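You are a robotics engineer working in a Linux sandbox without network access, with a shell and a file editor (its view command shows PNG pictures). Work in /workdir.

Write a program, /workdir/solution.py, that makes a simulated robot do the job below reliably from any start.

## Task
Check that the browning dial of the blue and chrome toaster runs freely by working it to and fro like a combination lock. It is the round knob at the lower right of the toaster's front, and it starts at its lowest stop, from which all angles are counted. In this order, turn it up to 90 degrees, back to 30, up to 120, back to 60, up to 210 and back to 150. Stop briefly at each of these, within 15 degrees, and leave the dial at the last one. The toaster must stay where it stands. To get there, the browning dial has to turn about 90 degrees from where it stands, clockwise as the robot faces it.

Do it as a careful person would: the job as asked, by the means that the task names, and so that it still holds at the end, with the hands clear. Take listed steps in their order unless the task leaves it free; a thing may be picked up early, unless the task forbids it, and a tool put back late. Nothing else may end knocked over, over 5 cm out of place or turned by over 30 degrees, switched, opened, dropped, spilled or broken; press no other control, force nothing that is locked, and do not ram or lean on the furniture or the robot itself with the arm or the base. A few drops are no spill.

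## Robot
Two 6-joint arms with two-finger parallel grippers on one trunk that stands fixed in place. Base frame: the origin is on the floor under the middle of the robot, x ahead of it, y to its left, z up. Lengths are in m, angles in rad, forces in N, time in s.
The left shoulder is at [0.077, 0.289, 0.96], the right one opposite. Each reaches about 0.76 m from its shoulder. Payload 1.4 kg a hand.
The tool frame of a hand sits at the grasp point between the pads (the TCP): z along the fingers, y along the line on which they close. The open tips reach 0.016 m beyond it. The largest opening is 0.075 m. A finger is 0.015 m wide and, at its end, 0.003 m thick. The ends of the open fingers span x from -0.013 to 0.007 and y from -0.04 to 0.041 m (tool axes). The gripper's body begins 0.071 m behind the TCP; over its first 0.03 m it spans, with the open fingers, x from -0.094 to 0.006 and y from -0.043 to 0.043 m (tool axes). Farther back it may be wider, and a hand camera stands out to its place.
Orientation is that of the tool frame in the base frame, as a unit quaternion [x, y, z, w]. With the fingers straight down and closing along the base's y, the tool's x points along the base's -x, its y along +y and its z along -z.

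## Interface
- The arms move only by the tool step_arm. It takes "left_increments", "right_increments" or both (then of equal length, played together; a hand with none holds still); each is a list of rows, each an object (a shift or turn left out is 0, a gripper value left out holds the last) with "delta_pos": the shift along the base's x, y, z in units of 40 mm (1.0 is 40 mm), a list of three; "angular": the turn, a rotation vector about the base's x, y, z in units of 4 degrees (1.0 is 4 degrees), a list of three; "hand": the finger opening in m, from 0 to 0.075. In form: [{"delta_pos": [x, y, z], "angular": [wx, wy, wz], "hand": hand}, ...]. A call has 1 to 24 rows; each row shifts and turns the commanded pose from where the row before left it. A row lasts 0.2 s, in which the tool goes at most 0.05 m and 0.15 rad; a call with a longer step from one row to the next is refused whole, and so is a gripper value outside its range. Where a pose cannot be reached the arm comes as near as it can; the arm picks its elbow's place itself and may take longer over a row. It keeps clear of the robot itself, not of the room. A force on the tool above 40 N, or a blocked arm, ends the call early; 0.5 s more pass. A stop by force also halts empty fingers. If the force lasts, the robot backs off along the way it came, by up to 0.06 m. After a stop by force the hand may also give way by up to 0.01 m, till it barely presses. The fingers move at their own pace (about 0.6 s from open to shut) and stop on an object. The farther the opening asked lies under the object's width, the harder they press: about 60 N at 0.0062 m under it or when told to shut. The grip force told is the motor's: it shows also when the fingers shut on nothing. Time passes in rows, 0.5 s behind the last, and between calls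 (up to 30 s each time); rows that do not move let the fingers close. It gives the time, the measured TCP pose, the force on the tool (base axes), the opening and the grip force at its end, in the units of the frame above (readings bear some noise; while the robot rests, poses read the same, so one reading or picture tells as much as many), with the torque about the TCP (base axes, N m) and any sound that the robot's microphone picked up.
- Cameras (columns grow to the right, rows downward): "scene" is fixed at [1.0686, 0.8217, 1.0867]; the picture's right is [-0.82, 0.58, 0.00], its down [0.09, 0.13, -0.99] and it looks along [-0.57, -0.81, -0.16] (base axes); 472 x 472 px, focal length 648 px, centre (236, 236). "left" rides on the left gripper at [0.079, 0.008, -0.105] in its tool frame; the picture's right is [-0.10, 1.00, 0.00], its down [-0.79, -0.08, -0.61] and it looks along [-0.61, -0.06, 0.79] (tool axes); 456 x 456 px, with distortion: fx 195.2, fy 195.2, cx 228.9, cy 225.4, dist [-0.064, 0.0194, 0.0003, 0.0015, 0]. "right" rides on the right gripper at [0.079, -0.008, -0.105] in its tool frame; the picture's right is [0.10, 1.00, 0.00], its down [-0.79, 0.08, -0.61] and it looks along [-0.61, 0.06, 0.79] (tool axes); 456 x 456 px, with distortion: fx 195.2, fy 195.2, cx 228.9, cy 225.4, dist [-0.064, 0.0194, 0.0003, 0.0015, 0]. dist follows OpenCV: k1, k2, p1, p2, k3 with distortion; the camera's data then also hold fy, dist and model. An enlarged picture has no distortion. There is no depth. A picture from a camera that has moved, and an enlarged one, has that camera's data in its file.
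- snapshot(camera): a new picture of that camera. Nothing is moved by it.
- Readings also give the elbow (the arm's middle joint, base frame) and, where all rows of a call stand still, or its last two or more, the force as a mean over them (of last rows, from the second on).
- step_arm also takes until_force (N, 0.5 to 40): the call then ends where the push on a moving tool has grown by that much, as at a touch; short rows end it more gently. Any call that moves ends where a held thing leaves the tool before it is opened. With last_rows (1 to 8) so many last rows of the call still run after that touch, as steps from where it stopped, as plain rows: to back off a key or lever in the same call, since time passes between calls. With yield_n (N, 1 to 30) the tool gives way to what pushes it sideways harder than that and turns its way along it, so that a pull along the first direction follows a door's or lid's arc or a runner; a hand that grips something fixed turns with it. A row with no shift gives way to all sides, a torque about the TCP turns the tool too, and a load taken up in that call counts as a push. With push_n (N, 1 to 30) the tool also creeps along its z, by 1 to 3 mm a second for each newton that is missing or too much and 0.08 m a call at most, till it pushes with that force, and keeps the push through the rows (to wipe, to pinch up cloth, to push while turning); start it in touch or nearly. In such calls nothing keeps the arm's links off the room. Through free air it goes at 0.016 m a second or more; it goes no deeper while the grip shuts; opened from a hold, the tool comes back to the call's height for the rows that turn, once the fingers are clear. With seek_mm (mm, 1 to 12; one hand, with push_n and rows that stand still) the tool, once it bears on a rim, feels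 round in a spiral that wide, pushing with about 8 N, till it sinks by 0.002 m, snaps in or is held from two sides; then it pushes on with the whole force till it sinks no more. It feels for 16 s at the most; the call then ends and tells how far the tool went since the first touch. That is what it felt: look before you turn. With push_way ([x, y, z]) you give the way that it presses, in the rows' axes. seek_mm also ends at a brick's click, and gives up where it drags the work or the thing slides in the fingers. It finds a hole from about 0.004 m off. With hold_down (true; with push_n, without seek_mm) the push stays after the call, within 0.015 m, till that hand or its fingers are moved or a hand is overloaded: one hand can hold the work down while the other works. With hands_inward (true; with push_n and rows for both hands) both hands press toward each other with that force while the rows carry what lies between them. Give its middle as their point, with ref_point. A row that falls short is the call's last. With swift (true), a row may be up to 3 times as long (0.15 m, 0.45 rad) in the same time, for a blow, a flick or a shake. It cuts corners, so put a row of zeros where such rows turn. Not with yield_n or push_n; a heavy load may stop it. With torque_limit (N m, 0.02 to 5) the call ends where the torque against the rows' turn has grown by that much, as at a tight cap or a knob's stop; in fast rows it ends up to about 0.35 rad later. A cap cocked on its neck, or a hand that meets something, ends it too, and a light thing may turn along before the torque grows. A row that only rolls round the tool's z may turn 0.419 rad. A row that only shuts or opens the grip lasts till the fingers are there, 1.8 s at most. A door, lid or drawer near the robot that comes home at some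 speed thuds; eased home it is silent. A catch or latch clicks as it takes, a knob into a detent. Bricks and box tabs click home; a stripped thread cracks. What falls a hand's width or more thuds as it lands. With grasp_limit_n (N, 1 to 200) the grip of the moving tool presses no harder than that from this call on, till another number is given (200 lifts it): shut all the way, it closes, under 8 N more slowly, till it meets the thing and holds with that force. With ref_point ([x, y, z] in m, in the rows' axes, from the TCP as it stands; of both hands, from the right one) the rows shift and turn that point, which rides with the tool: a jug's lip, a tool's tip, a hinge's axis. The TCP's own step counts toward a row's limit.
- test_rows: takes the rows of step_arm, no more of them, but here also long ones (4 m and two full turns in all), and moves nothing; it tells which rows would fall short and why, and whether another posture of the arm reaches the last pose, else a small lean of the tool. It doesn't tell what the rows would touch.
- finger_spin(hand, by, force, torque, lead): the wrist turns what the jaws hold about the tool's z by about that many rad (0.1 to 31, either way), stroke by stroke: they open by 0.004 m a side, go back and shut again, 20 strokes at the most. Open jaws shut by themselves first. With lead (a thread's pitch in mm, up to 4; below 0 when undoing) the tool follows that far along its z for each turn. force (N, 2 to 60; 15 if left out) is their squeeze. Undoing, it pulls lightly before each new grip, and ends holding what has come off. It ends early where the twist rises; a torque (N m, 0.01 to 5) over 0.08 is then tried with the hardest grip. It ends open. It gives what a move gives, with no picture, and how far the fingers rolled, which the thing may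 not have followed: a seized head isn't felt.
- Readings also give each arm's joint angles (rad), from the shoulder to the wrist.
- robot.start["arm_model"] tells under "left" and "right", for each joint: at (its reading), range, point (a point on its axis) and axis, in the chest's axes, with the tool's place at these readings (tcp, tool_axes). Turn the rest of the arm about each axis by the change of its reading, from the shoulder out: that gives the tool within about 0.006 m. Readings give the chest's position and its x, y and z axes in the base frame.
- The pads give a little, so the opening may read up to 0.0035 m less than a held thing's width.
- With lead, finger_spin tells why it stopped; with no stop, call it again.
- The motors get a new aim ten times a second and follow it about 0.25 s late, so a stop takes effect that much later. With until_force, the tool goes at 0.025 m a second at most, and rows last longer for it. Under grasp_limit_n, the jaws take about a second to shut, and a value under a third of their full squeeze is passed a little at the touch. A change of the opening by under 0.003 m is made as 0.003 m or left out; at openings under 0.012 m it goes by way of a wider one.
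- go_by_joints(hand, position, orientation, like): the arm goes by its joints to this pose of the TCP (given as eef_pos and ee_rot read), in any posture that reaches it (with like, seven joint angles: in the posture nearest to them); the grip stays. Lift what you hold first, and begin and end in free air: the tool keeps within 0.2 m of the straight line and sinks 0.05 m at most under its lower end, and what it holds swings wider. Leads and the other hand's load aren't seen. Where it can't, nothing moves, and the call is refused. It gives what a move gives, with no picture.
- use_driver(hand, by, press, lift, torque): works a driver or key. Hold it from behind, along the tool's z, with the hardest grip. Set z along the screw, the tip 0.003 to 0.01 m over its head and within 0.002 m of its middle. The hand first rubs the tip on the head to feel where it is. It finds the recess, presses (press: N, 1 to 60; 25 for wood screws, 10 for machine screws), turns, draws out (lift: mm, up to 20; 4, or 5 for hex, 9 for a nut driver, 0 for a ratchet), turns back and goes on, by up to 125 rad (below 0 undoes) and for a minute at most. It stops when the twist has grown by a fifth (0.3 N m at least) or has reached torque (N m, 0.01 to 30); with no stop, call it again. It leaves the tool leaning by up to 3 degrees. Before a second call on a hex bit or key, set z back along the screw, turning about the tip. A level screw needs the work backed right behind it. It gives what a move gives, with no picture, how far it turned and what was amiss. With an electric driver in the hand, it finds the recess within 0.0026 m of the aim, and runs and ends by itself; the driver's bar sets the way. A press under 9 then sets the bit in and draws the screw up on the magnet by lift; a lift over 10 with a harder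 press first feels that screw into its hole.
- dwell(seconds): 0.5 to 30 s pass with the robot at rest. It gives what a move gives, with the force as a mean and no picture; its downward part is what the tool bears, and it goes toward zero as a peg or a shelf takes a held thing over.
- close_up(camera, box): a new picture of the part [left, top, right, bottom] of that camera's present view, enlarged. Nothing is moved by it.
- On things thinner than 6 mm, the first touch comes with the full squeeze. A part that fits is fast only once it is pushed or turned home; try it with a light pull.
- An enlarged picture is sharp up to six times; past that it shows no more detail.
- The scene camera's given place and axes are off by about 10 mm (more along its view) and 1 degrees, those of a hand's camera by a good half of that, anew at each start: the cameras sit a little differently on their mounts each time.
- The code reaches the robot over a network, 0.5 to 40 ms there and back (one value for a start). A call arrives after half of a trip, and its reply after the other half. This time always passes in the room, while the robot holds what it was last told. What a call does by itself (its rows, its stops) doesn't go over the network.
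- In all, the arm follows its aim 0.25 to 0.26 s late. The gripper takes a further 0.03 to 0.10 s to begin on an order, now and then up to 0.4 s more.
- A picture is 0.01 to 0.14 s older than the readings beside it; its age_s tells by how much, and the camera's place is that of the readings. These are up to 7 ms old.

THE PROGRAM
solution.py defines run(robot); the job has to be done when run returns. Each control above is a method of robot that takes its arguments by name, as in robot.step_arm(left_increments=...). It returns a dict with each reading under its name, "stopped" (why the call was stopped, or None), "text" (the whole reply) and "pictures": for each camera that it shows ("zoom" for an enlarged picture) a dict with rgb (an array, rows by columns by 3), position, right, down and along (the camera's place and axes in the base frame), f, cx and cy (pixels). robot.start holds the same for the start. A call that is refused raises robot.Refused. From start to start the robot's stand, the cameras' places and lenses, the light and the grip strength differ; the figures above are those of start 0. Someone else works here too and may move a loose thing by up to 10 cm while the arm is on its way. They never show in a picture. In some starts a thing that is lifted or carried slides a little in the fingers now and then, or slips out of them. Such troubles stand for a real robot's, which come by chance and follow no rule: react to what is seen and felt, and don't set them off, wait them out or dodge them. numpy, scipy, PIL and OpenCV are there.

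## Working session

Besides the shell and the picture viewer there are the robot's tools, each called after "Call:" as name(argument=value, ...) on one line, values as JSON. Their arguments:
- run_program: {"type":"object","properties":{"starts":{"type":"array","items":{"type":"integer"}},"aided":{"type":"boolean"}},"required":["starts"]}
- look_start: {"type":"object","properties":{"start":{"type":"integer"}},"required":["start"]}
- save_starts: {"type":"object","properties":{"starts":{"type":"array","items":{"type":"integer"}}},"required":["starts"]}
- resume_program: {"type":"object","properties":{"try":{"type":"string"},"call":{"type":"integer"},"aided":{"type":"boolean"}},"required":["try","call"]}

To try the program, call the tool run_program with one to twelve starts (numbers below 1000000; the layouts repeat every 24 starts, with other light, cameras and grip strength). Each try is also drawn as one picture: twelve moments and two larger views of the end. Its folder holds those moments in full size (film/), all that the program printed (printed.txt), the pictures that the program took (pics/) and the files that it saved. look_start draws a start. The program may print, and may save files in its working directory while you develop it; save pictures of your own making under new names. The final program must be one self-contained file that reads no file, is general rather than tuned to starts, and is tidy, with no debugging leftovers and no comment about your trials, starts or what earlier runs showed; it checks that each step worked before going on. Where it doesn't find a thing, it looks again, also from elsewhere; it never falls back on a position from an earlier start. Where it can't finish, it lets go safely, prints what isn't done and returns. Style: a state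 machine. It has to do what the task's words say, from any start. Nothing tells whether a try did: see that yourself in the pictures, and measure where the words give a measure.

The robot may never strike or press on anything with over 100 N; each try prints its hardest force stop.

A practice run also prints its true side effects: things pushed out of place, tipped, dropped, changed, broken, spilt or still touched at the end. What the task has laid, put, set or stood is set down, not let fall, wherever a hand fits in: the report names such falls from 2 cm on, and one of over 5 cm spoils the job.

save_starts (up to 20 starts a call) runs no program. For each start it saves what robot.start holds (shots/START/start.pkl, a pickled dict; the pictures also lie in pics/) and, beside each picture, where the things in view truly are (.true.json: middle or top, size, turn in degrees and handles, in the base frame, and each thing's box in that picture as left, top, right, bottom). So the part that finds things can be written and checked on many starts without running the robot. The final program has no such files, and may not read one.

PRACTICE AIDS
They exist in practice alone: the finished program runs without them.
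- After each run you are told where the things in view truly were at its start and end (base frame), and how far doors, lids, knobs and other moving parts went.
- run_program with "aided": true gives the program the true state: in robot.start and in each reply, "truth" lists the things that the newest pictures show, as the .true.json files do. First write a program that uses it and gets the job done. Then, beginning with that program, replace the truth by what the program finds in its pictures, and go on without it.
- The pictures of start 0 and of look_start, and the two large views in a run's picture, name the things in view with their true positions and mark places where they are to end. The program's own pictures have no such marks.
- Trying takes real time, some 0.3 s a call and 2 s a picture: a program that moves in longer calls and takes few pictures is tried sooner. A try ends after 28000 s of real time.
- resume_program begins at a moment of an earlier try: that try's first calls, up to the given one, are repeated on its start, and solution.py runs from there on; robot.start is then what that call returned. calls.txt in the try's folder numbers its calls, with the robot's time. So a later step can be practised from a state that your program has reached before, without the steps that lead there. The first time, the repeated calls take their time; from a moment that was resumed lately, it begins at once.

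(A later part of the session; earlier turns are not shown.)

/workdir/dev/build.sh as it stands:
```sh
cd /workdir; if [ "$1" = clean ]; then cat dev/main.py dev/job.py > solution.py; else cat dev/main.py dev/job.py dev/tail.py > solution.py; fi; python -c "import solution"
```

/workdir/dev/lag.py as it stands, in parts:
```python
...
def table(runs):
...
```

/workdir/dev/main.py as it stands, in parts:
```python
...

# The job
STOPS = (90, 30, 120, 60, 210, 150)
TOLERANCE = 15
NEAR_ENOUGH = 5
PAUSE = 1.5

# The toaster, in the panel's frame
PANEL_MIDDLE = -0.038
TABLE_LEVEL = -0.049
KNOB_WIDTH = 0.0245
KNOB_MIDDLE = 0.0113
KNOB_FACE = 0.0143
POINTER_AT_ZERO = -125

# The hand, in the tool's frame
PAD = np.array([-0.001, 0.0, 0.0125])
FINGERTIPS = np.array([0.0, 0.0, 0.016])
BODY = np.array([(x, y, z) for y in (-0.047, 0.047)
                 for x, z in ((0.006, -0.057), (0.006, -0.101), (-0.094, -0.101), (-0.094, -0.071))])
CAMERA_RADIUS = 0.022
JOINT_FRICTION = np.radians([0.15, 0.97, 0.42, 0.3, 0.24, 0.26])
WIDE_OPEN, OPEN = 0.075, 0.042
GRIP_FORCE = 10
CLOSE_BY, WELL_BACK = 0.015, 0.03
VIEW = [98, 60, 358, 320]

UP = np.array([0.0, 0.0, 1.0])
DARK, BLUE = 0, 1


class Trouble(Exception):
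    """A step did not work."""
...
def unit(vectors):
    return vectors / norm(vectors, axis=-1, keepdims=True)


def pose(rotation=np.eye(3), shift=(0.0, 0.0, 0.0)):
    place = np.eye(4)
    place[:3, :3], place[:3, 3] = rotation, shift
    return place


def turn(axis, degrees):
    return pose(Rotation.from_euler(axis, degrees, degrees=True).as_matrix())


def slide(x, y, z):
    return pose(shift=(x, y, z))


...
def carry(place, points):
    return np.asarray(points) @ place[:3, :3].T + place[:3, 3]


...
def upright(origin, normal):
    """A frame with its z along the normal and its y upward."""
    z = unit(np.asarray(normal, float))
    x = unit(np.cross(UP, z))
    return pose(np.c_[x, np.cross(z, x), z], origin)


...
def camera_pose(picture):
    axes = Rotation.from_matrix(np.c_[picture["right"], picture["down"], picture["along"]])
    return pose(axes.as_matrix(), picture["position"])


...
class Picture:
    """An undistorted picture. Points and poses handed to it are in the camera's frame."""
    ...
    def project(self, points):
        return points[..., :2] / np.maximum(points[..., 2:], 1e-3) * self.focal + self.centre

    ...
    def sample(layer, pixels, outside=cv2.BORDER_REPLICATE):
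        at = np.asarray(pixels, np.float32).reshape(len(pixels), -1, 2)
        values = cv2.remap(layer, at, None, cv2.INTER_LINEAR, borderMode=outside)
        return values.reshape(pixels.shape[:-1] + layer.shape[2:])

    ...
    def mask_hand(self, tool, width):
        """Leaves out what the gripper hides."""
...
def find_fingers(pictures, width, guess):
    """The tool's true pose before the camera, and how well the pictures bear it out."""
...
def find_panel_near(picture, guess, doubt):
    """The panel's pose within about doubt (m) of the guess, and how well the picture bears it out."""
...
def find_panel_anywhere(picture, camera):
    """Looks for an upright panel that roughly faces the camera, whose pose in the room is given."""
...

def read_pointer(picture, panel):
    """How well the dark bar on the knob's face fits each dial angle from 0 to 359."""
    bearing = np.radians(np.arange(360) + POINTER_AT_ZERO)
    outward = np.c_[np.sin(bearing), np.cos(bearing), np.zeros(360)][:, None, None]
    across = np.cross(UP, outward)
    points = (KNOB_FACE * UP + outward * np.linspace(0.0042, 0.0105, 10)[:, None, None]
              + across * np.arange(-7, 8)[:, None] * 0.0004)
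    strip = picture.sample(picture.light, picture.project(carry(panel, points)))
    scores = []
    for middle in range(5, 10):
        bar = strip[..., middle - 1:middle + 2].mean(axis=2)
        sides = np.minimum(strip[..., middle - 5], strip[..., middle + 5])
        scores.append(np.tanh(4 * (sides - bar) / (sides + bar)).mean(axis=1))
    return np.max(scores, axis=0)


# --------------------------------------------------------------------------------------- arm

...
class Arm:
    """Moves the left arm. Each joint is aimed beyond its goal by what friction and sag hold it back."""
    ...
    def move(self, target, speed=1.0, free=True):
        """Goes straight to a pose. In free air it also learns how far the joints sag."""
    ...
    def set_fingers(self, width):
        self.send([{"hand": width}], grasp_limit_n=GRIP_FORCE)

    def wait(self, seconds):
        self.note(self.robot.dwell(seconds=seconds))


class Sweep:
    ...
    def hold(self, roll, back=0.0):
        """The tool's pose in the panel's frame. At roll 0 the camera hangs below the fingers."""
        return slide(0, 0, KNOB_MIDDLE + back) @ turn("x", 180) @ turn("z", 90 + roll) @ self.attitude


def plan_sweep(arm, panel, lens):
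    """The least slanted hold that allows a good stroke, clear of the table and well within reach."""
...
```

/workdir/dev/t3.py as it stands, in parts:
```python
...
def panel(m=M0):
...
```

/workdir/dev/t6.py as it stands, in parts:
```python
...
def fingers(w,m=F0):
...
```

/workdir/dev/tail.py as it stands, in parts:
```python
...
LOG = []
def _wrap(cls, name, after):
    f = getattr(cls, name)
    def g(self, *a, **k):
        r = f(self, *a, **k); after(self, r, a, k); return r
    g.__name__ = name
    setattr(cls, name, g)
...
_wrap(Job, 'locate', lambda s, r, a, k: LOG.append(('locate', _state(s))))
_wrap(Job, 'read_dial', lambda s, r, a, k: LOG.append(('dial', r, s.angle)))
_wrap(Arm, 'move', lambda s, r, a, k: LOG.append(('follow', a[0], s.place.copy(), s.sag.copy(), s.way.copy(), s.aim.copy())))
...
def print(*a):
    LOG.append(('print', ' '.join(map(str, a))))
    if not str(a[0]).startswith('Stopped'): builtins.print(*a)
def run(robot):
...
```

View /workdir/runs/008_start23/film.png

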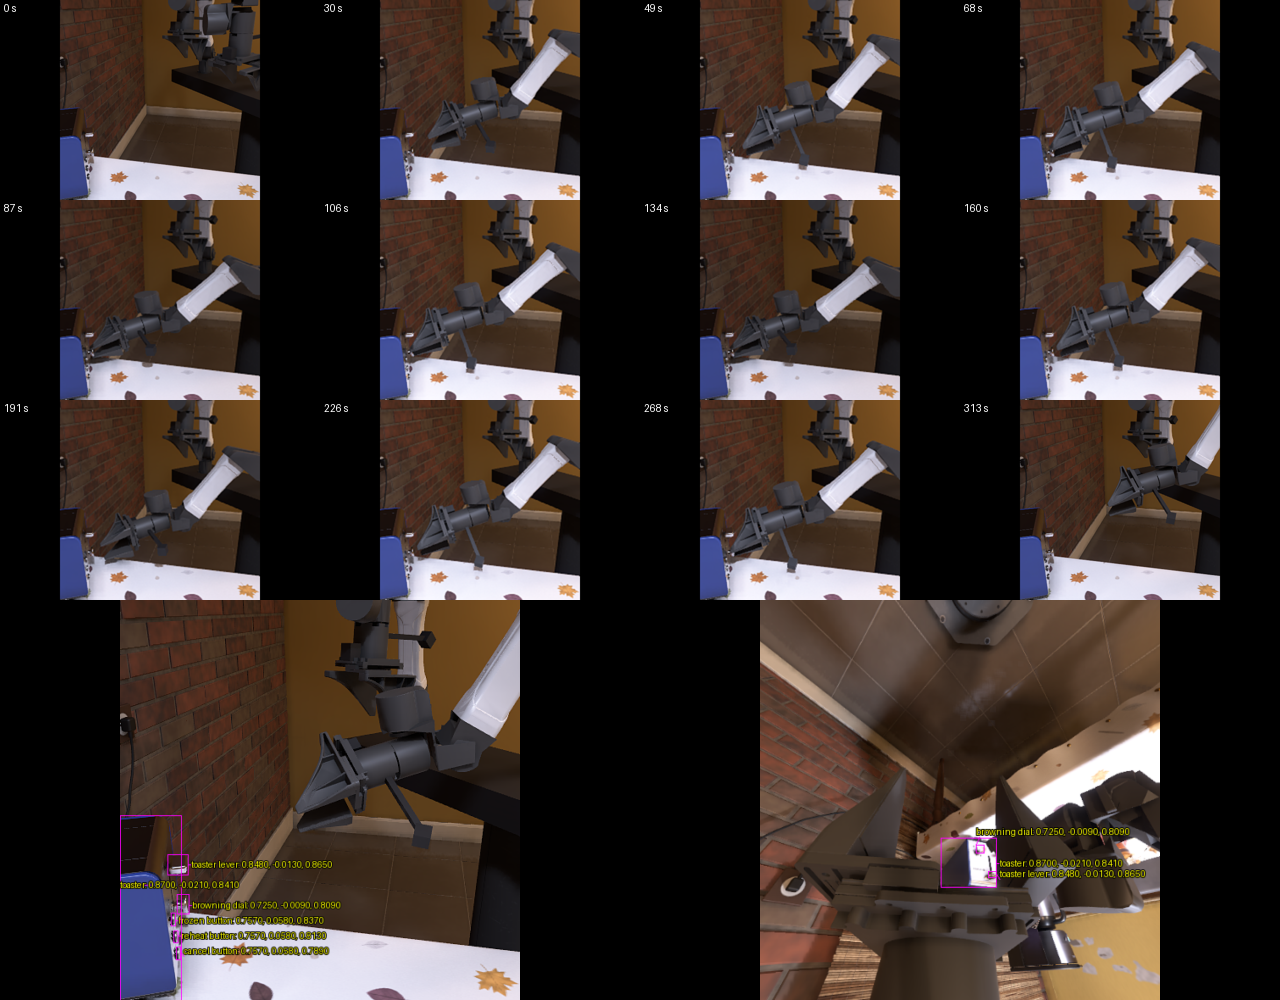

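```bash
cd /workdir && for s in 7 23 5 13; do echo "== $s"; python dev/show.py 008_start$s | grep -E "engage sup|engage hand|grip hand" | cut -c1-110 | awk '/engage sup/{n++; sub(/ roll.*/,""); sub(/.*sup /,""); printf "%s ", $0} /grip hand/{print " | " $0}' | cut -c1-220; done
```

```text
== 7
[0.9] pad [-0.8 -4.2 17.2] [0.87] pad [-0.4 -1.2 -0.1]  | 20 grip hand 0.0 F[-2.8  0.4  1.7] w24.0 11.3
[0.89] pad [ 4.2 -1.8 16.1] [0.87] pad [-0.1 -0.7  0.7]  | 30 grip hand 0.0 F[-3.2  0.9  2.5] w24.4 11.8
[0.89] pad [ 2.3 -0.4 16.0] [0.87] pad [-1.0 -0.1  0.0]  | 40 grip hand 0.0 F[-3.1  0.1  1.5] w24.4 6.0
[0.91] pad [ 2.2  1.0 14.7] [0.87] pad [1.2 0.8 0.2]  | 51 grip hand 0.0 F[-3.2  0.6  1.5] w24.4 7.1
[0.88] pad [ 0.9  1.3 14.4] [0.88] pad [ 0.7 -1.0  1.4]  | 61 grip hand 0.0 F[-6.5  2.8  3.2] w24.4 10.7
[0.88] pad [ 0.6 -0.1 16.9] [0.88] pad [-0.4 -0.2  1.1]  | 74 grip hand 0.0 F[-6.8  1.8  3.3] w24.2 11.7
[0.91] pad [ 2.7 -0.3 17.0] [0.87] pad [-0.6 -0.9  0.1]  | 84 grip hand 0.0 F[-6.1  3.0  2.4] w24.4 6.1
[0.85] pad [ 3.1 -0.9 16.1] [0.87] pad [ 0.6  0.3 -0.3]  | 94 grip hand 0.0 F[-2.4 -0.2  1.1] w24.4 6.9
[0.85] pad [ 3.4 -0.3 15.2] [0.88] pad [-0.9  0.9 -0.6]  | 104 grip hand 0.0 F[-5.2  2.5  2.4] w24.2 11.7
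[0.87] pad [-0.9  2.6 14.4] [0.88] pad [1.2 0.0 0.3]  | 115 grip hand 0.0 F[ 4.6 -2.3 -0.1] w24.0 11.2
[0.88] pad [ 1.6 -0.1 14.9] [0.85] pad [ 1.1 -0.9  1.4]  | 125 grip hand 0.0 F[-1.2  0.4  1.4] w24.2 11.8
[0.88] pad [ 1.2 -1.4 17.0] [0.87] pad [ 0.5 -0.9  0.5]  | 138 grip hand 0.0 F[-3.6  2.2  1.4] w24.4 12.1
[0.9] pad [ 4.3 -0.1 16.1] [0.87] pad [ 0.0  0.9 -1.4]  | 148 grip hand 0.0 F[-4.7  2.0  2.4] w24.0 12.0
[0.88] pad [ 3.3  1.8 15.0] [0.87] pad [-0.2  0.9 -0.3]  | 158 grip hand 0.0 F[-6.6  3.2  2.3] w24.2 13.6
[0.88] pad [ 3.6  2.1 14.6] [0.87] pad [-0.4 -0.7  1.0]  | 168 grip hand 0.0 F[-6.4  2.7  3.4] w24.2 12.2
[0.88] pad [ 2.3  1.7 15.2] [0.87] pad [-1.2  0.7 -1.5]  | 178 grip hand 0.0 F[-6.5  1.7  2.6] w24.0 12.2
[0.91] pad [ 3.5  0.2 15.0] [0.88] pad [ 0.6  2.0 -0.9]  | 188 grip hand 0.0 F[-3.9  0.9  1.6] w24.2 11.4
[0.86] pad [ 2.5  0.4 14.6] [0.85] pad [ 1.5 -0.2 -0.1]  | 199 grip hand 0.0 F[-5.2  2.3  1.3] w24.0 11.9
[0.85] pad [-3.3 -0.2 15.0] [0.83] pad [-2.0 -1.9  0.6]  | 209 grip hand 0.0 F[-4.7  2.8  2.3] w24.4 12.2
== 23
[0.9] pad [-0.6 -2.5 16.8] [0.92] pad [-1.1  1.9  0.3]  | 20 grip hand 0.0 F[-3.3  0.6  2.0] w24.1 11.5
[0.95] pad [ 3.8  0.1 17.8] [0.94] pad [ 0.0  1.4 -0.4]  | 30 grip hand 0.0 F[-4.3  2.1  3.0] w24.1 12.2
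[0.93] pad [ 4.8  0.6 16.9] [0.92] pad [0.8 1.6 0.5]  | 40 grip hand 0.0 F[-3.8  1.6  1.4] w24.1 6.3
[0.97] pad [ 2.5  3.6 14.6] [0.93] pad [-0.4  0.8 -0.3]  | 53 grip hand 0.0 F[ 0.1 -1.1  0.4] w24.1 11.9
[0.97] pad [-0.3  4.6 11.4] [0.92] pad [1.8 0.8 0.2]  | 65 grip hand 0.0 F[-0.9 -0.4  1.1] w24.1 12.2
[0.98] pad [ 3.1  2.6 13.9] [0.95] pad [ 1.2 -0.0 -0.5]  | 75 grip hand 0.0 F[-0.6 -0.1  1.0] w24.1 13.9
[0.92] pad [ 3.5  4.5 15.4] [0.92] pad [1.3 0.5 0.3]  | 88 grip hand 0.0 F[-6.1  2.6  2.1] w24.1 12.4
[0.9] pad [ 3.1 -0.0 18.3] [0.94] pad [0.4 0.9 0.9]  | 100 grip hand 0.0 F[-5.3  2.1  2.9] w24.1 12.4
[0.92] pad [ 2.4 -1.2 18.1] [0.92] pad [ 1.0 -0.1  1.1]  | 112 grip hand 0.0 F[-8.7  5.5  3.8] w24.5 12.2
[0.98] pad [ 2.6  3.8 15.8] [0.91] pad [-0.7  0.2  0.7]  | 125 grip hand 0.0 F[-7.0  4.6  2.6] w24.5 12.1
[0.98] pad [ 0.4  2.9 12.8] [0.92] pad [0.4 0.1 0.2]  | 137 grip hand 0.0 F[-7.1  4.7  2.8] w24.1 11.4
[0.92] pad [ 4.2  3.5 14.8] [0.92] pad [0.5 1.2 0.5]  | 150 grip hand 0.0 F[-4.0  1.2  1.9] w24.1 11.7
[0.9] pad [ 3.7 -0.0 19.4] [0.9] pad [ 1.3  2.0 14.2] [0.93] pad [0.6 2.1 0.9]  | 165 grip hand 0.0 F[-4.3  2.2  3.0] w24.1 11.5
[0.9] pad [ 1.8 -0.7 18.6] [0.89] pad [ 0.6  2.1 -0.2]  | 177 grip hand 0.0 F[-2.9  1.1  1.4] w24.1 11.6
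[0.89] pad [ 1.8 -0.8 18.7] [0.92] pad [0.8 2.0 1.2]  | 189 grip hand 0.0 F[-3.2  1.9  0.9] w24.5 6.9
[0.96] pad [ 4.0 -0.2 15.8] [0.94] pad [ 0.7  2.9 -0.3]  | 200 grip hand 0.0 F[-3.2  1.1  1.9] w24.5 12.3
[0.96] pad [ 1.1  3.7 12.3] [0.95] pad [0.5 1.8 0.0]  | 212 grip hand 0.0 F[ 1.2 -2.0  0.8] w24.1 11.9
== 5
[0.89] pad [ 0.2 -4.6 15.0] [0.96] pad [1.2 0.2 0.6]  | 20 grip hand 0.0 F[-1.4  0.4  1.1] w24.4 11.9
[0.91] pad [ 4.8 -2.0 14.4] [0.91] pad [ 0.1 -1.7 -0.2]  | 30 grip hand 0.0 F[-6.4  4.1  2.6] w24.2 11.7
[0.9] pad [ 4.2  0.1 15.0] [0.88] pad [ 0.3 -1.3  1.6]  | 40 grip hand 0.0 F[-4.6  2.5  3.6] w24.2 11.9
[0.93] pad [ 3.2  0.4 16.2] [0.91] pad [ 0.2 -1.1  1.1]  | 51 grip hand 0.0 F[-6.8  2.6  2.9] w24.2 11.4
[0.93] pad [-0.5  0.7 17.1] [0.91] pad [ 1.3 -1.7  0.8]  | 61 grip hand 0.0 F[-3.2  1.7  1.4] w24.4 12.1
[0.93] pad [ 0.3  1.2 16.3] [0.91] pad [ 3.1 -2.0  1.6]  | 72 grip hand 0.0 F[-6.5  4.9  1.7] w24.2 11.9
[0.9] pad [ 4.2 -2.6 15.5] [0.91] pad [ 0.6 -0.2 -0.2]  | 82 grip hand 0.0 F[-4.1  1.6  1.8] w24.2 11.8
[0.95] pad [ 3.5 -0.0 15.6] [0.91] pad [ 0.6 -1.3  1.5]  | 92 grip hand 0.0 F[-3.3  1.8  1.2] w24.4 12.1
[0.94] pad [ 3.4 -2.1 16.2] [0.92] pad [-0.3 -2.3  1.7]  | 103 grip hand 0.0 F[-8.2  5.6  4.0] w24.4 11.9
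[0.92] pad [ 1.2  0.5 17.4] [0.91] pad [-1.2 -1.0  2.1]  | 113 grip hand 0.0 F[-3.8  2.1  2.8] w24.2 11.8
[0.92] pad [ 2.4 -2.9 16.4] [0.92] pad [ 1.8 -1.0  0.6]  | 124 grip hand 0.0 F[-7.4  4.0  2.0] w24.2 12.0
[0.91] pad [ 4.4 -2.3 15.1] [0.92] pad [ 0.9 -1.2  0.8]  | 134 grip hand 0.0 F[-7.5  3.6  3.4] w24.4 12.0
[0.92] pad [ 3.6 -1.7 16.0] [0.92] pad [ 0.9 -0.5 -0.3]  | 144 grip hand 0.0 F[-5.6  2.3  1.3] w24.2 12.3
[0.9] pad [ 4.2 -2.9 14.4] [0.92] pad [ 0.3 -0.1  0.5]  | 154 grip hand 0.0 F[-2.6  0.3  2.3] w24.2 11.7
[0.91] pad [ 3.4 -2.4 14.9] [0.92] pad [ 1.1 -1.2  1.3]  | 164 grip hand 0.0 F[-0.1 -1.1  0.9] w24.4 12.0
[0.93] pad [ 2.3 -0.8 16.4] [0.91] pad [ 1.6 -2.5  0.9]  | 175 grip hand 0.0 F[-3.4  2.6  2.2] w24.4 12.2
[0.92] pad [ 1.8  0.7 16.5] [0.92] pad [ 1.1 -1.6  1.0]  | 185 grip hand 0.0 F[-1.7  1.9  1.4] w24.2 14.8
== 13
[0.88] pad [ 0.9 -2.8 15.5] [0.86] pad [0.2 0.4 0.6]  | 20 grip hand 0.0 F[-7.7  3.2  4.2] w24.3 11.3
[0.84] pad [ 6.1 -2.2 16.2] [0.87] pad [ 0.9 -0.9 14.5] [0.88] pad [-0.8  1.2 -0.4]  | 33 grip hand 0.0 F[-6.1  1.3  2.3] w24.3 11.6
[0.82] pad [ 6.1 -1.3 15.1] [0.84] pad [ 0.0 -0.4 15.5] [0.83] pad [-0.7  2.1 -0.3]  | 46 grip hand 0.0 F[-6.2  1.7  2.4] w24.3 11.2
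[0.91] pad [ 2.6  0.2 16.0] [0.89] pad [ 2.4 -1.4  1.0]  | 57 grip hand 0.0 F[-2.5  1.2  2.7] w24.3 11.3
[0.92] pad [-3.0  0.5 15.9] [0.9] pad [-1.0 -1.0  0.4]  | 69 grip hand 0.0 F[-2.2  1.6  2.8] w24.3 11.4
[0.87] pad [ 2.1 -0.0 15.7] [0.87] pad [3.6 0.7 1.0]  | 80 grip hand 0.0 F[-4.3  1.3  2.3] w24.3 11.1
[0.89] pad [ 1.6 -2.6 16.2] [0.87] pad [0.9 0.4 0.3]  | 90 grip hand 0.0 F[-8.9  5.1  3.9] w24.3 11.8
[0.86] pad [ 6.1 -2.8 16.1] [0.86] pad [ 1.4  1.1 14.9] [0.87] pad [ 1.2  1.4 -0.1]  | 103 grip hand 0.0 F[-8.2  3.0  4.3] w24.3 11.6
[0.93] pad [-2.8 -1.6 15.4] [0.88] pad [1.0 0.5 0.1]  | 114 grip hand 0.0 F[ 4.4 -1.8  0.1] w24.3 11.9
[0.92] pad [-2.2  1.3 14.9] [0.89] pad [-0.7 -0.7  0.2]  | 124 grip hand 0.0 F[-2.4  1.3  2.3] w24.3 11.6
[0.84] pad [ 4.2  2.4 16.2] [0.87] pad [0.9 0.7 0.8]  | 137 grip hand 0.0 F[-0.9  0.7  0.1] w24.3 12.7
[0.84] pad [ 6.2 -1.3 16.4] [0.87] pad [ 0.6  2.9 13.3] [0.87] pad [-0.7  1.5 -0.4]  | 150 grip hand 0.0 F[-6.3  3.1  2.8] w24.3 11.0
[0.85] pad [ 6.2 -2.4 15.9] [0.87] pad [-1.2 -0.3 15.6] [0.87] pad [0.1 1.1 0.1]  | 163 grip hand 0.0 F[-7.9  2.8  3.6] w24.3 11.7
[0.85] pad [ 5.6 -2.1 16.7] [0.86] pad [ 2.2  1.0 -0.2]  | 173 grip hand 0.0 F[-5.1  1.9  2.2] w24.6 6.4
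[0.81] pad [ 5.7 -2.0 15.0] [0.82] pad [ 0.1  1.0 15.1] [0.83] pad [-0.0  1.5  0.5]  | 186 grip hand 0.0 F[-6.2  2.2  3.4] w24.3 11.8
[0.93] pad [-0.5 -2.6 16.0] [0.89] pad [1.4 0.7 0.3]  | 197 grip hand 0.0 F[-7.1  3.6  3.0] w24.3 11.7
[0.92] pad [-2.3 -1.1 16.3] [0.89] pad [ 0.0 -1.1 -0.2]  | 207 grip hand 0.0 F[-3.8  2.1  2.2] w24.3 11.2
```

```bash
cd /workdir && cp dev/main.py dev/main_v2.py && cp dev/job.py dev/job_v2.py && python - <<'EOF'
import re
s=open('dev/main.py').read()
old=s[s.index('# The job\n'):s.index('UP = np.array')]
new='''# The job
STOPS = (90, 30, 120, 60, 210, 150)
TOLERANCE = 15
SHORT_OF_STOP, PAST_STOP = 5, 10        # how far off a reading may be for a stop to count
PAUSE = 1.5                             # seconds at each stop
TOASTER_LEEWAY = 0.025

# The toaster, in the panel's frame
PANEL_MIDDLE = -0.038                   # x
TABLE_LEVEL = -0.049                    # y
KNOB_MIDDLE, KNOB_FACE = 0.0113, 0.0143  # z
KNOB_WIDTH = 0.0245
POINTER_AT_ZERO = -125                  # from straight up

# The hand, in the tool's frame
PAD = np.array([-0.001, 0.0, 0.0125])   # the point that is brought to the knob's middle
FINGERTIPS = np.array([0.0, 0.0, 0.016])
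BODY = np.array([(x, y, z) for y in (-0.047, 0.047)
                 for x, z in ((0.006, -0.057), (0.006, -0.101), (-0.094, -0.101), (-0.094, -0.071))])
CAMERA_RADIUS = 0.022
VIEW = [98, 60, 358, 320]               # the part of the hand camera's picture round the fingers

# Handling
JOINT_FRICTION = np.radians([0.15, 0.97, 0.42, 0.3, 0.24, 0.26])  # how far each joint trails its aim
WIDE_OPEN, OPEN = 0.075, 0.042
GRIP_FORCE = 10
CLOSE_BY, WELL_BACK = 0.015, 0.03       # stations of the pads before the knob

'''
s=s.replace(old,new)
old=s[s.index('def read_pointer'):s.index('# --------------------------------------------------------------------------------------- arm')]
new='''def pointer_scores(picture, panel):
    """How well the dark bar on the knob's face fits each dial angle from 0 to 359."""
    bearing = np.radians(np.arange(360) + POINTER_AT_ZERO)
    outward = np.c_[np.sin(bearing), np.cos(bearing), np.zeros(360)][:, None, None]
    across = np.cross(UP, outward)
    points = (KNOB_FACE * UP + outward * np.linspace(0.0042, 0.0105, 10)[:, None, None]
              + across * np.arange(-7, 8)[:, None] * 0.0004)
    strip = picture.sample(picture.light, picture.project(carry(panel, points)))
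    scores = []
    for middle in range(5, 10):
        bar = strip[..., middle - 1:middle + 2].mean(axis=2)
        sides = np.minimum(strip[..., middle - 5], strip[..., middle + 5])
        scores.append(np.tanh(4 * (sides - bar) / (sides + bar)).mean(axis=1))
    return np.max(scores, axis=0)


def read_pointer(picture, panel):
    """The dial's angle (-55 to 305), or None where the pointer is not plainly seen."""
    scores = pointer_scores(picture, panel)
    best, offsets = np.argmax(scores), np.arange(-180, 180)
    around = scores[(best + offsets) % 360]
    if scores[best] < max(0.4, 2 * around[np.abs(offsets) > 25].max()):
        return None
    angle = best + np.average(offsets, weights=np.maximum(around - 0.8 * scores[best], 0))
    return (angle + 55) % 360 - 55


'''
s=s.replace(old,new)
open('dev/main.py','w').write(s)
EOF
cat > dev/job.py <<'EOF'


# --------------------------------------------------------------------------------------- job

class Job:
    """The state machine. Each state is a method that returns the next state, or None at the end.

    search > calibrate > approach > read > decide
    decide > engage > grip > stroke > read       while the dial is short of its next stop
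    decide > rest > decide                       at a stop
    decide > verify                              after the last stop
    Trouble in any state > recover > search, or give_up
    """

    def __init__(self, robot):
        self.robot, self.arm = robot, Arm(robot)
        self.mount = inv(self.arm.place) @ camera_pose(robot.start["pictures"]["left"])
        self.panel = self.first_place = self.sweep = None
        self.stops, self.angle, self.way = list(STOPS), 0.0, 1
        self.roll = self.amount = 0.0
        self.strokes_left, self.retries_left = 50, 5

    def run(self):
        state = self.search
        while state:
            try:
                state = state()
            except (Trouble, self.robot.Refused) as trouble:
                print(f"Trouble in {state.__name__}: {trouble}")
                state = self.give_up if state == self.recover else self.recover

    # Moving

    def hand(self):
        """The tool's pose in the panel's frame."""
        return inv(self.panel) @ self.arm.place

    def gaze(self, eye, target):
        """Brings the camera to eye, hanging below the hand, with the fingertips before the target."""
        lens = self.mount[:3, 3]
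        ahead = unit(FINGERTIPS - lens)
        side = unit(np.cross(ahead, np.cross([0, -1, 0], ahead)))
        sight = pose(np.c_[side, np.cross(-ahead, side), -ahead], lens)
        self.arm.move(upright(eye, np.subtract(eye, target)) @ inv(sight))

    def hover(self, back, up=0.0, speed=1.0):
        """Brings the pads this far before and above the knob."""
        self.arm.move(self.panel @ slide(0, up, 0) @ self.sweep.hold(self.roll, back), speed)

    def advance(self, back, aside, along):
        """Goes forward along the dial's axis. Tells whether the pads are seen to arrive within these bounds."""
        self.hover(back, speed=0.2)
        self.locate()
        miss = carry(self.hand(), PAD) - (KNOB_MIDDLE + back) * UP
        return norm(miss[:2]) < aside and abs(miss[2]) < along

    def back_away(self):
        """Lets go, draws the fingers off the knob and lifts the hand."""
        if self.arm.width < OPEN - 0.003:
            self.arm.set_fingers(OPEN)
        if self.panel is not None and carry(self.hand(), PAD)[2] < 0.1:
            for up, back in ((0, 0.025), (0.08, 0.08)):
                self.arm.move(self.panel @ slide(0, up, back) @ self.hand(), speed=0.5)

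    # Looking

    def camera(self):
        return self.arm.place @ self.mount

    def look(self):
        return Picture(self.robot.close_up(camera="left", box=VIEW)["pictures"]["zoom"])

    def locate(self, doubt=0.012):
        """Corrects the panel's pose, as the arm's readings see it from here, by a new picture, and gives that."""
        picture = self.look()
        picture.mask_hand(inv(self.mount), self.arm.width)
        support, place = find_panel_near(picture, inv(self.camera()) @ self.panel, doubt)
        if support < 0.65:
            raise Trouble("the toaster is not where it was seen")
        self.panel = self.camera() @ place
        return picture

    def survey(self):
        """Where the toaster stands, seen from well before it."""
        self.gaze(*carry(self.panel, [(-0.02, 0.16, 0.32), (-0.02, 0.12, 0)]))
        self.locate(doubt=0.06)
        return self.panel[:3, 3]

    def see_dial(self):
        picture = self.locate(doubt=0.02)
        return read_pointer(picture, inv(self.camera()) @ self.panel)

    # States

    def search(self):
        """Looks over the room ahead from two places, three ways from each."""
        self.arm.set_fingers(WIDE_OPEN)
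        shoulder = self.arm.linkage.points[1]
        for offset, bearing in itertools.product(((0.25, -0.14, 0.06), (0.33, -0.07, 0.1)), (-20, 15, -40)):
            eye = shoulder + offset
            try:
                self.gaze(eye, eye + carry(turn("z", bearing), (0.4, 0, -0.12)))
            except Trouble:
                continue
            support, place = find_panel_anywhere(self.look(), self.camera())
            if support > 0.7:
                self.panel = self.camera() @ place
                return self.calibrate
        print("The toaster is nowhere to be seen.")
        return self.give_up

    def calibrate(self):
        """Finds how the camera sits on the hand, from the fingers' outline against the table."""
        pictures = []
        for left, out in ((0.22, 0.19), (0.25, 0.25), (0.13, 0.12), (0.2, 0.1)):
            try:
                self.gaze(*carry(self.panel, [(-0.02, 0.18, 0.34), (-left, TABLE_LEVEL, out)]))
            except Trouble:
                continue
            pictures.append(self.look())
            support, tool = find_fingers(pictures, self.arm.width, inv(self.mount))
            if support > 0.75:
                self.mount = inv(tool)
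                return self.approach
        raise Trouble("the fingers do not stand out in the picture")

    def approach(self):
        """Nears the knob in steps, with a look and a new choice of hold at each."""
        place = self.survey()
        if self.first_place is None:
            self.first_place = place
        self.arm.set_fingers(OPEN)
        for up, back in ((0.06, 0.11), (0.02, 0.05)):
            self.sweep = plan_sweep(self.arm, self.panel, self.mount[:3, 3])
            self.roll = self.sweep.middle
            self.hover(back, up)
            self.locate(doubt=0.04)
        return self.read

    def read(self):
        """Reads the pointer. An unexpected angle has to be borne out by a look from elsewhere."""
        plausible = [self.angle]
        for up, back in ((0.0, WELL_BACK), (0.02, 0.05), (0.06, 0.11)):
            self.hover(back, up, speed=0.4)
            angle = self.see_dial()
            if angle is None:
                continue
            if any(abs(angle - other) < TOLERANCE for other in plausible):
                self.angle = angle
                return self.decide
            plausible.append(angle)
        raise Trouble("the dial's pointer cannot be made out")

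    def decide(self):
        """Splits the way to the next stop into equal strokes and plans the first of them."""
        if not self.stops:
            return self.verify
        to_go = self.stops[0] - self.angle
        if -PAST_STOP <= to_go * self.way <= SHORT_OF_STOP:
            return self.rest
        if self.strokes_left == 0:
            print("The dial does not follow the fingers.")
            return self.give_up
        strokes = max(1, np.ceil((abs(to_go) - SHORT_OF_STOP / 2) / self.sweep.span))
        self.amount = np.clip(to_go / strokes, -self.sweep.span, self.sweep.span)
        self.roll = self.sweep.middle - self.amount / 2
        return self.engage

    def engage(self):
        """Brings the fingers round the knob. Each attempt starts well back, so that no joint reverses near it."""
        for _ in range(6):
            self.hover(WELL_BACK, speed=0.6)
            if self.advance(CLOSE_BY, aside=0.006, along=0.004) and self.advance(0.0, aside=0.004, along=0.0025):
                return self.grip
        raise Trouble("the fingers do not line up with the knob")

    def grip(self):
        self.arm.set_fingers(0.0)
        if abs(self.arm.width - KNOB_WIDTH) > 0.004:
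            raise Trouble(f"the fingers closed to {self.arm.width:.4f} m, which is not the knob")
        return self.stroke

    def stroke(self):
        """Turns the hand about the dial's axis and lets go."""
        self.strokes_left -= 1
        self.arm.move(self.panel @ turn("z", -self.amount) @ self.hand(), speed=0.5, free=False)
        self.roll += self.amount
        self.angle += self.amount
        self.arm.set_fingers(OPEN)
        return self.read

    def rest(self):
        self.arm.wait(PAUSE)
        stop = self.stops.pop(0)
        print(f"Stop at {stop} degrees: the dial reads {self.angle:.0f}.")
        self.way = -self.way
        return self.decide

    def verify(self):
        """Takes the hand clear, and checks that the dial and the toaster have stayed."""
        self.back_away()
        angle = self.see_dial()
        if angle is not None and abs(angle - STOPS[-1]) > PAST_STOP:
            self.stops, self.way = [STOPS[-1]], np.sign(STOPS[-1] - angle)
            raise Trouble(f"the dial seems to have moved to {angle:.0f} degrees")
        shift = norm(self.survey() - self.first_place)
        if shift > TOASTER_LEEWAY:
            print(f"All stops are made, but the toaster seems to stand {shift:.3f} m from where it stood.")
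        else:
            print(f"Done: the dial stands at {self.angle:.0f} degrees, and the toaster has stayed.")
        return None

    def recover(self):
        if self.retries_left == 0:
            return self.give_up
        self.retries_left -= 1
        self.back_away()
        return self.search

    def give_up(self):
        try:
            self.back_away()
        except (Trouble, self.robot.Refused) as trouble:
            print(f"The hand could not draw back: {trouble}")
        missing = f"the stops at {self.stops} degrees" if self.stops else "the last check"
        print(f"Not done: {missing}. The dial stands at about {self.angle:.0f} degrees.")
        return None


def run(robot):
    Job(robot).run()
EOF
python - <<'EOF'
s=open('/workdir/dev/tail.py').read()
s=s.replace("_wrap(Job, 'read_dial', lambda s, r, a, k: LOG.append(('dial', r, s.angle)))",
 "_wrap(Job, 'see_dial', lambda s, r, a, k: LOG.append(('dial', r is not None, s.angle if r is None else r)))\n_wrap(Job, 'survey', lambda s, r, a, k: print('survey', np.round(r * 1000, 1)))")
s=s.replace("startswith('Stopped')","startswith('Stop at')")
open('/workdir/dev/tail.py','w').write(s)
EOF
sh dev/build.sh && awk 'length>120' solution.py | head -5 | cut -c1-80; python -m pyflakes solution.py 2>&1 | head
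```

```text
def _state(s): return dict(panel=s.panel.copy(), place=s.arm.place.copy(), mount
_wrap(Arm, 'move', lambda s, r, a, k: LOG.append(('follow', a[0], s.place.copy()
python3.13: No module named pyflakes
```

Call:
run_program(starts=[3,4,10,11,12,14], aided=true)

```text
start 3: the program ran to its end; ended at 288 s after 200 calls; force stops 0; side effects: none; picture: runs/009_start3/film.png
truly, at the start (base frame, m): browning dial middle [0.69, -0.044, 0.809], turned to 0.0 degrees (shut 0.0, open 250.0); frozen button middle [0.722, 0.023, 0.837], slid to -0.0 (shut 0.0, open 0.002)
truly, at the end (base frame, m): browning dial middle [0.69, -0.044, 0.809], turned to 150.6 degrees (shut 0.0, open 250.0); frozen button middle [0.722, 0.023, 0.837], slid to -0.0 (shut 0.0, open 0.002); reheat button middle [0.722, 0.023, 0.813], slid to -0.0 (shut 0.0, open 0.002); cancel button middle [0.722, 0.023, 0.789], slid to -0.0 (shut 0.0, open 0.002); toaster lever middle [0.812, -0.048, 0.865], slid to -0.0 (shut 0.0, open 0.06); toaster middle [0.834, -0.057, 0.841], turned -110.0 degrees; peanut butter dollop middle [0.629, 0.369, 0.769]; topped cracker middle [0.63, 0.369, 0.762], turned -123.0 degrees; peanut butter dollop middle [0.576, 0.406, 0.768]; topped cracker middle [0.575, 0.406, 0.762], turned -147.0 degrees
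truly, parts that move: browning dial turns from 0 (shut) to 250 (open) degrees: 0 at the start, 0 to 212.6 on the way, 150.6 at the end; frozen button slides from 0 (shut) to 2 (open) mm: -0 at the start, -0 to -0 on the way, -0 at the end; reheat button slides from 0 (shut) to 2 (open) mm: -0 at the start, -0 to -0 on the way, -0 at the end; cancel button slides from 0 (shut) to 2 (open) mm: -0 at the start, -0 to -0 on the way, -0 at the end; toaster lever slides from 0 (shut) to 60 (open) mm: -0 at the start, -0 to -0 on the way, -0 at the end; grind button slides from 0 (shut) to 2 (open) mm: -0 at the start, -0 to -0 on the way, -0 at the end
survey [701.6 -46.5 816.3]
survey [702.4 -43.6 816.4]
Done: the dial stands at 151 degrees, and the toaster has stayed.

start 4: the program ran to its end; ended at 283 s after 126 calls; force stops 0; side effects: none; picture: runs/009_start4/film.png
truly, at the start (base frame, m): browning dial middle [0.76, 0.026, 0.809], turned to 0.0 degrees (shut 0.0, open 250.0)
truly, at the end (base frame, m): browning dial middle [0.761, 0.026, 0.809], turned to 1.1 degrees (shut 0.0, open 250.0); frozen button middle [0.793, 0.093, 0.837], slid to -0.0 (shut 0.0, open 0.002); reheat button middle [0.793, 0.093, 0.813], slid to -0.0 (shut 0.0, open 0.002); cancel button middle [0.793, 0.093, 0.789], slid to -0.0 (shut 0.0, open 0.002); toaster lever middle [0.884, 0.022, 0.865], slid to -0.0 (shut 0.0, open 0.06); toaster middle [0.906, 0.014, 0.841], turned -110.0 degrees; pepper shaker cap middle [1.014, 0.262, 0.864], turned -135.0 degrees; topped cracker middle [0.7, 0.44, 0.762], turned -123.0 degrees; peanut butter dollop middle [0.646, 0.477, 0.768]; pine cone middle [1.052, 0.262, 0.943], turned -115.0 degrees; topped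 cracker middle [0.645, 0.477, 0.762], turned -147.0 degrees; grinder lid middle [1.097, 0.141, 0.91], turned -135.0 degrees
truly, parts that move: browning dial turns from 0 (shut) to 250 (open) degrees: 0 at the start, 0 to 1.1 on the way, 1.1 at the end; frozen button slides from 0 (shut) to 2 (open) mm: -0 at the start, -0 to -0 on the way, -0 at the end; reheat button slides from 0 (shut) to 2 (open) mm: -0 at the start, -0 to -0 on the way, -0 at the end; cancel button slides from 0 (shut) to 2 (open) mm: -0 at the start, -0 to -0 on the way, -0 at the end; toaster lever slides from 0 (shut) to 60 (open) mm: -0 at the start, -0 to -0 on the way, -0 at the end
survey [762.6  31.4 784.9]
Trouble in engage: the toaster is not where it was seen
survey [761.3  32.5 782.2]
Trouble in engage: the toaster is not where it was seen
survey [761.1  32.1 782.2]
Trouble in engage: the toaster is not where it was seen
survey [761.1  31.  782. ]
Trouble in engage: the toaster is not where it was seen
survey [761.1  31.5 781.9]
Trouble in engage: the toaster is not where it was seen
survey [760.7  31.6 781.1]
Trouble in engage: the toaster is not where it was seen
Not done: the stops at [90, 30, 120, 60, 210, 150] degrees. The dial stands at about 2 degrees.

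start 10: the program ran to its end; ended at 410 s after 277 calls; force stops 0; side effects: none; picture: runs/009_start10/film.png
truly, at the start (base frame, m): browning dial middle [0.76, 0.026, 0.809], turned to 0.0 degrees (shut 0.0, open 250.0)
truly, at the end (base frame, m): browning dial middle [0.76, 0.026, 0.809], turned to 150.9 degrees (shut 0.0, open 250.0); frozen button middle [0.793, 0.093, 0.837], slid to -0.0 (shut 0.0, open 0.002); reheat button middle [0.793, 0.093, 0.813], slid to -0.0 (shut 0.0, open 0.002); cancel button middle [0.793, 0.093, 0.789], slid to -0.0 (shut 0.0, open 0.002); toaster lever middle [0.883, 0.022, 0.865], slid to -0.0 (shut 0.0, open 0.06); toaster middle [0.905, 0.014, 0.841], turned -110.0 degrees; peanut butter dollop middle [0.7, 0.439, 0.769]; topped cracker middle [0.7, 0.44, 0.762], turned -123.0 degrees; peanut butter dollop middle [0.646, 0.477, 0.768]; topped cracker middle [0.645, 0.477, 0.762], turned -147.0 degrees
truly, parts that move: browning dial turns from 0 (shut) to 250 (open) degrees: 0 at the start, 0 to 208.2 on the way, 150.9 at the end; frozen button slides from 0 (shut) to 2 (open) mm: -0 at the start, -0 to -0 on the way, -0 at the end; reheat button slides from 0 (shut) to 2 (open) mm: -0 at the start, -0 to -0 on the way, -0 at the end; cancel button slides from 0 (shut) to 2 (open) mm: -0 at the start, -0 to -0 on the way, -0 at the end; toaster lever slides from 0 (shut) to 60 (open) mm: -0 at the start, -0 to -0 on the way, -0 at the end
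survey [769.7  28.3 804.4]
Trouble in engage: the toaster is not where it was seen
survey [769.9  27.7 805.1]
Trouble in engage: the toaster is not where it was seen
survey [769.8  27.4 804.9]
survey [769.7  31.3 803.4]
Done: the dial stands at 150 degrees, and the toaster has stayed.

start 11: the program ran to its end; ended at 301 s after 214 calls; force stops 0; side effects: none; picture: runs/009_start11/film.png
truly, at the start (base frame, m): browning dial middle [0.725, -0.009, 0.809], turned to 0.0 degrees (shut 0.0, open 250.0)
truly, at the end (base frame, m): browning dial middle [0.725, -0.009, 0.809], turned to 150.9 degrees (shut 0.0, open 250.0); frozen button middle [0.757, 0.058, 0.837], slid to -0.0 (shut 0.0, open 0.002); reheat button middle [0.757, 0.058, 0.813], slid to -0.0 (shut 0.0, open 0.002); cancel button middle [0.757, 0.058, 0.789], slid to -0.0 (shut 0.0, open 0.002); toaster lever middle [0.848, -0.013, 0.865], slid to -0.0 (shut 0.0, open 0.06); toaster middle [0.87, -0.021, 0.841], turned -110.0 degrees; peanut butter dollop middle [0.664, 0.404, 0.769]; topped cracker middle [0.665, 0.405, 0.762], turned -123.0 degrees; peanut butter dollop middle [0.611, 0.441, 0.768]; topped cracker middle [0.61, 0.441, 0.762], turned -147.0 degrees
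truly, parts that move: browning dial turns from 0 (shut) to 250 (open) degrees: 0 at the start, 0 to 211.3 on the way, 150.9 at the end; frozen button slides from 0 (shut) to 2 (open) mm: -0 at the start, -0 to -0 on the way, -0 at the end; reheat button slides from 0 (shut) to 2 (open) mm: -0 at the start, -0 to -0 on the way, -0 at the end; cancel button slides from 0 (shut) to 2 (open) mm: -0 at the start, -0 to -0 on the way, -0 at the end; toaster lever slides from 0 (shut) to 60 (open) mm: -0 at the start, -0 to -0 on the way, -0 at the end
survey [734.7 -28.5 834.9]
survey [735.6 -24.5 835.1]
Done: the dial stands at 151 degrees, and the toaster has stayed.

start 12: the program ran to its end; ended at 295 s after 205 calls; force stops 0; side effects: none; picture: runs/009_start12/film.png
truly, at the start (base frame, m): browning dial middle [0.69, -0.044, 0.809], turned to 0.0 degrees (shut 0.0, open 250.0)
truly, at the end (base frame, m): browning dial middle [0.69, -0.044, 0.809], turned to 152.5 degrees (shut 0.0, open 250.0); frozen button middle [0.722, 0.023, 0.837], slid to -0.0 (shut 0.0, open 0.002); reheat button middle [0.722, 0.023, 0.813], slid to -0.0 (shut 0.0, open 0.002); cancel button middle [0.722, 0.023, 0.789], slid to -0.0 (shut 0.0, open 0.002); toaster lever middle [0.812, -0.048, 0.865], slid to -0.0 (shut 0.0, open 0.06); toaster middle [0.834, -0.057, 0.841], turned -110.0 degrees; peanut butter dollop middle [0.629, 0.369, 0.769]; topped cracker middle [0.63, 0.369, 0.762], turned -123.0 degrees; peanut butter dollop middle [0.576, 0.406, 0.768]; topped cracker middle [0.575, 0.406, 0.762], turned -147.0 degrees
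truly, parts that move: browning dial turns from 0 (shut) to 250 (open) degrees: 0 at the start, 0 to 209.9 on the way, 152.5 at the end; frozen button slides from 0 (shut) to 2 (open) mm: -0 at the start, -0 to -0 on the way, -0 at the end; reheat button slides from 0 (shut) to 2 (open) mm: -0 at the start, -0 to -0 on the way, -0 at the end; cancel button slides from 0 (shut) to 2 (open) mm: -0 at the start, -0 to -0 on the way, -0 at the end; toaster lever slides from 0 (shut) to 60 (open) mm: -0 at the start, -0 to -0 on the way, -0 at the end
survey [696.7 -61.6 827.9]
survey [697.9 -58.  828.4]
Done: the dial stands at 153 degrees, and the toaster has stayed.

start 14: the program ran to its end; ended at 296 s after 199 calls; force stops 0; side effects: none; picture: runs/009_start14/film.png
truly, at the start (base frame, m): browning dial middle [0.725, -0.009, 0.809], turned to 0.0 degrees (shut 0.0, open 250.0); frozen button middle [0.757, 0.058, 0.837], slid to -0.0 (shut 0.0, open 0.002); peanut butter dollop middle [0.611, 0.441, 0.768]; topped cracker middle [0.61, 0.441, 0.762], turned -147.0 degrees; reheat button middle [0.757, 0.058, 0.813], slid to -0.0 (shut 0.0, open 0.002); peanut butter dollop middle [0.664, 0.404, 0.769]; topped cracker middle [0.665, 0.405, 0.762], turned -123.0 degrees; cancel button middle [0.757, 0.058, 0.789], slid to -0.0 (shut 0.0, open 0.002)
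truly, at the end (base frame, m): browning dial middle [0.725, -0.009, 0.809], turned to 152.4 degrees (shut 0.0, open 250.0); frozen button middle [0.757, 0.058, 0.837], slid to -0.0 (shut 0.0, open 0.002); reheat button middle [0.757, 0.058, 0.813], slid to -0.0 (shut 0.0, open 0.002); cancel button middle [0.757, 0.058, 0.789], slid to -0.0 (shut 0.0, open 0.002); toaster lever middle [0.848, -0.013, 0.865], slid to -0.0 (shut 0.0, open 0.06); toaster middle [0.87, -0.021, 0.841], turned -110.0 degrees; peanut butter dollop middle [0.664, 0.404, 0.769]; topped cracker middle [0.665, 0.405, 0.762], turned -123.0 degrees; peanut butter dollop middle [0.611, 0.441, 0.768]; topped cracker middle [0.61, 0.441, 0.762], turned -147.0 degrees
truly, parts that move: browning dial turns from 0 (shut) to 250 (open) degrees: 0 at the start, 0 to 210.3 on the way, 152.4 at the end; frozen button slides from 0 (shut) to 2 (open) mm: -0 at the start, -0 to -0 on the way, -0 at the end; reheat button slides from 0 (shut) to 2 (open) mm: -0 at the start, -0 to -0 on the way, -0 at the end; cancel button slides from 0 (shut) to 2 (open) mm: -0 at the start, -0 to -0 on the way, -0 at the end; toaster lever slides from 0 (shut) to 60 (open) mm: -0 at the start, -0 to -0 on the way, -0 at the end
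survey [732.6  -7.8 805.7]
survey [733.1  -5.  805.2]
Done: the dial stands at 151 degrees, and the toaster has stayed.
```

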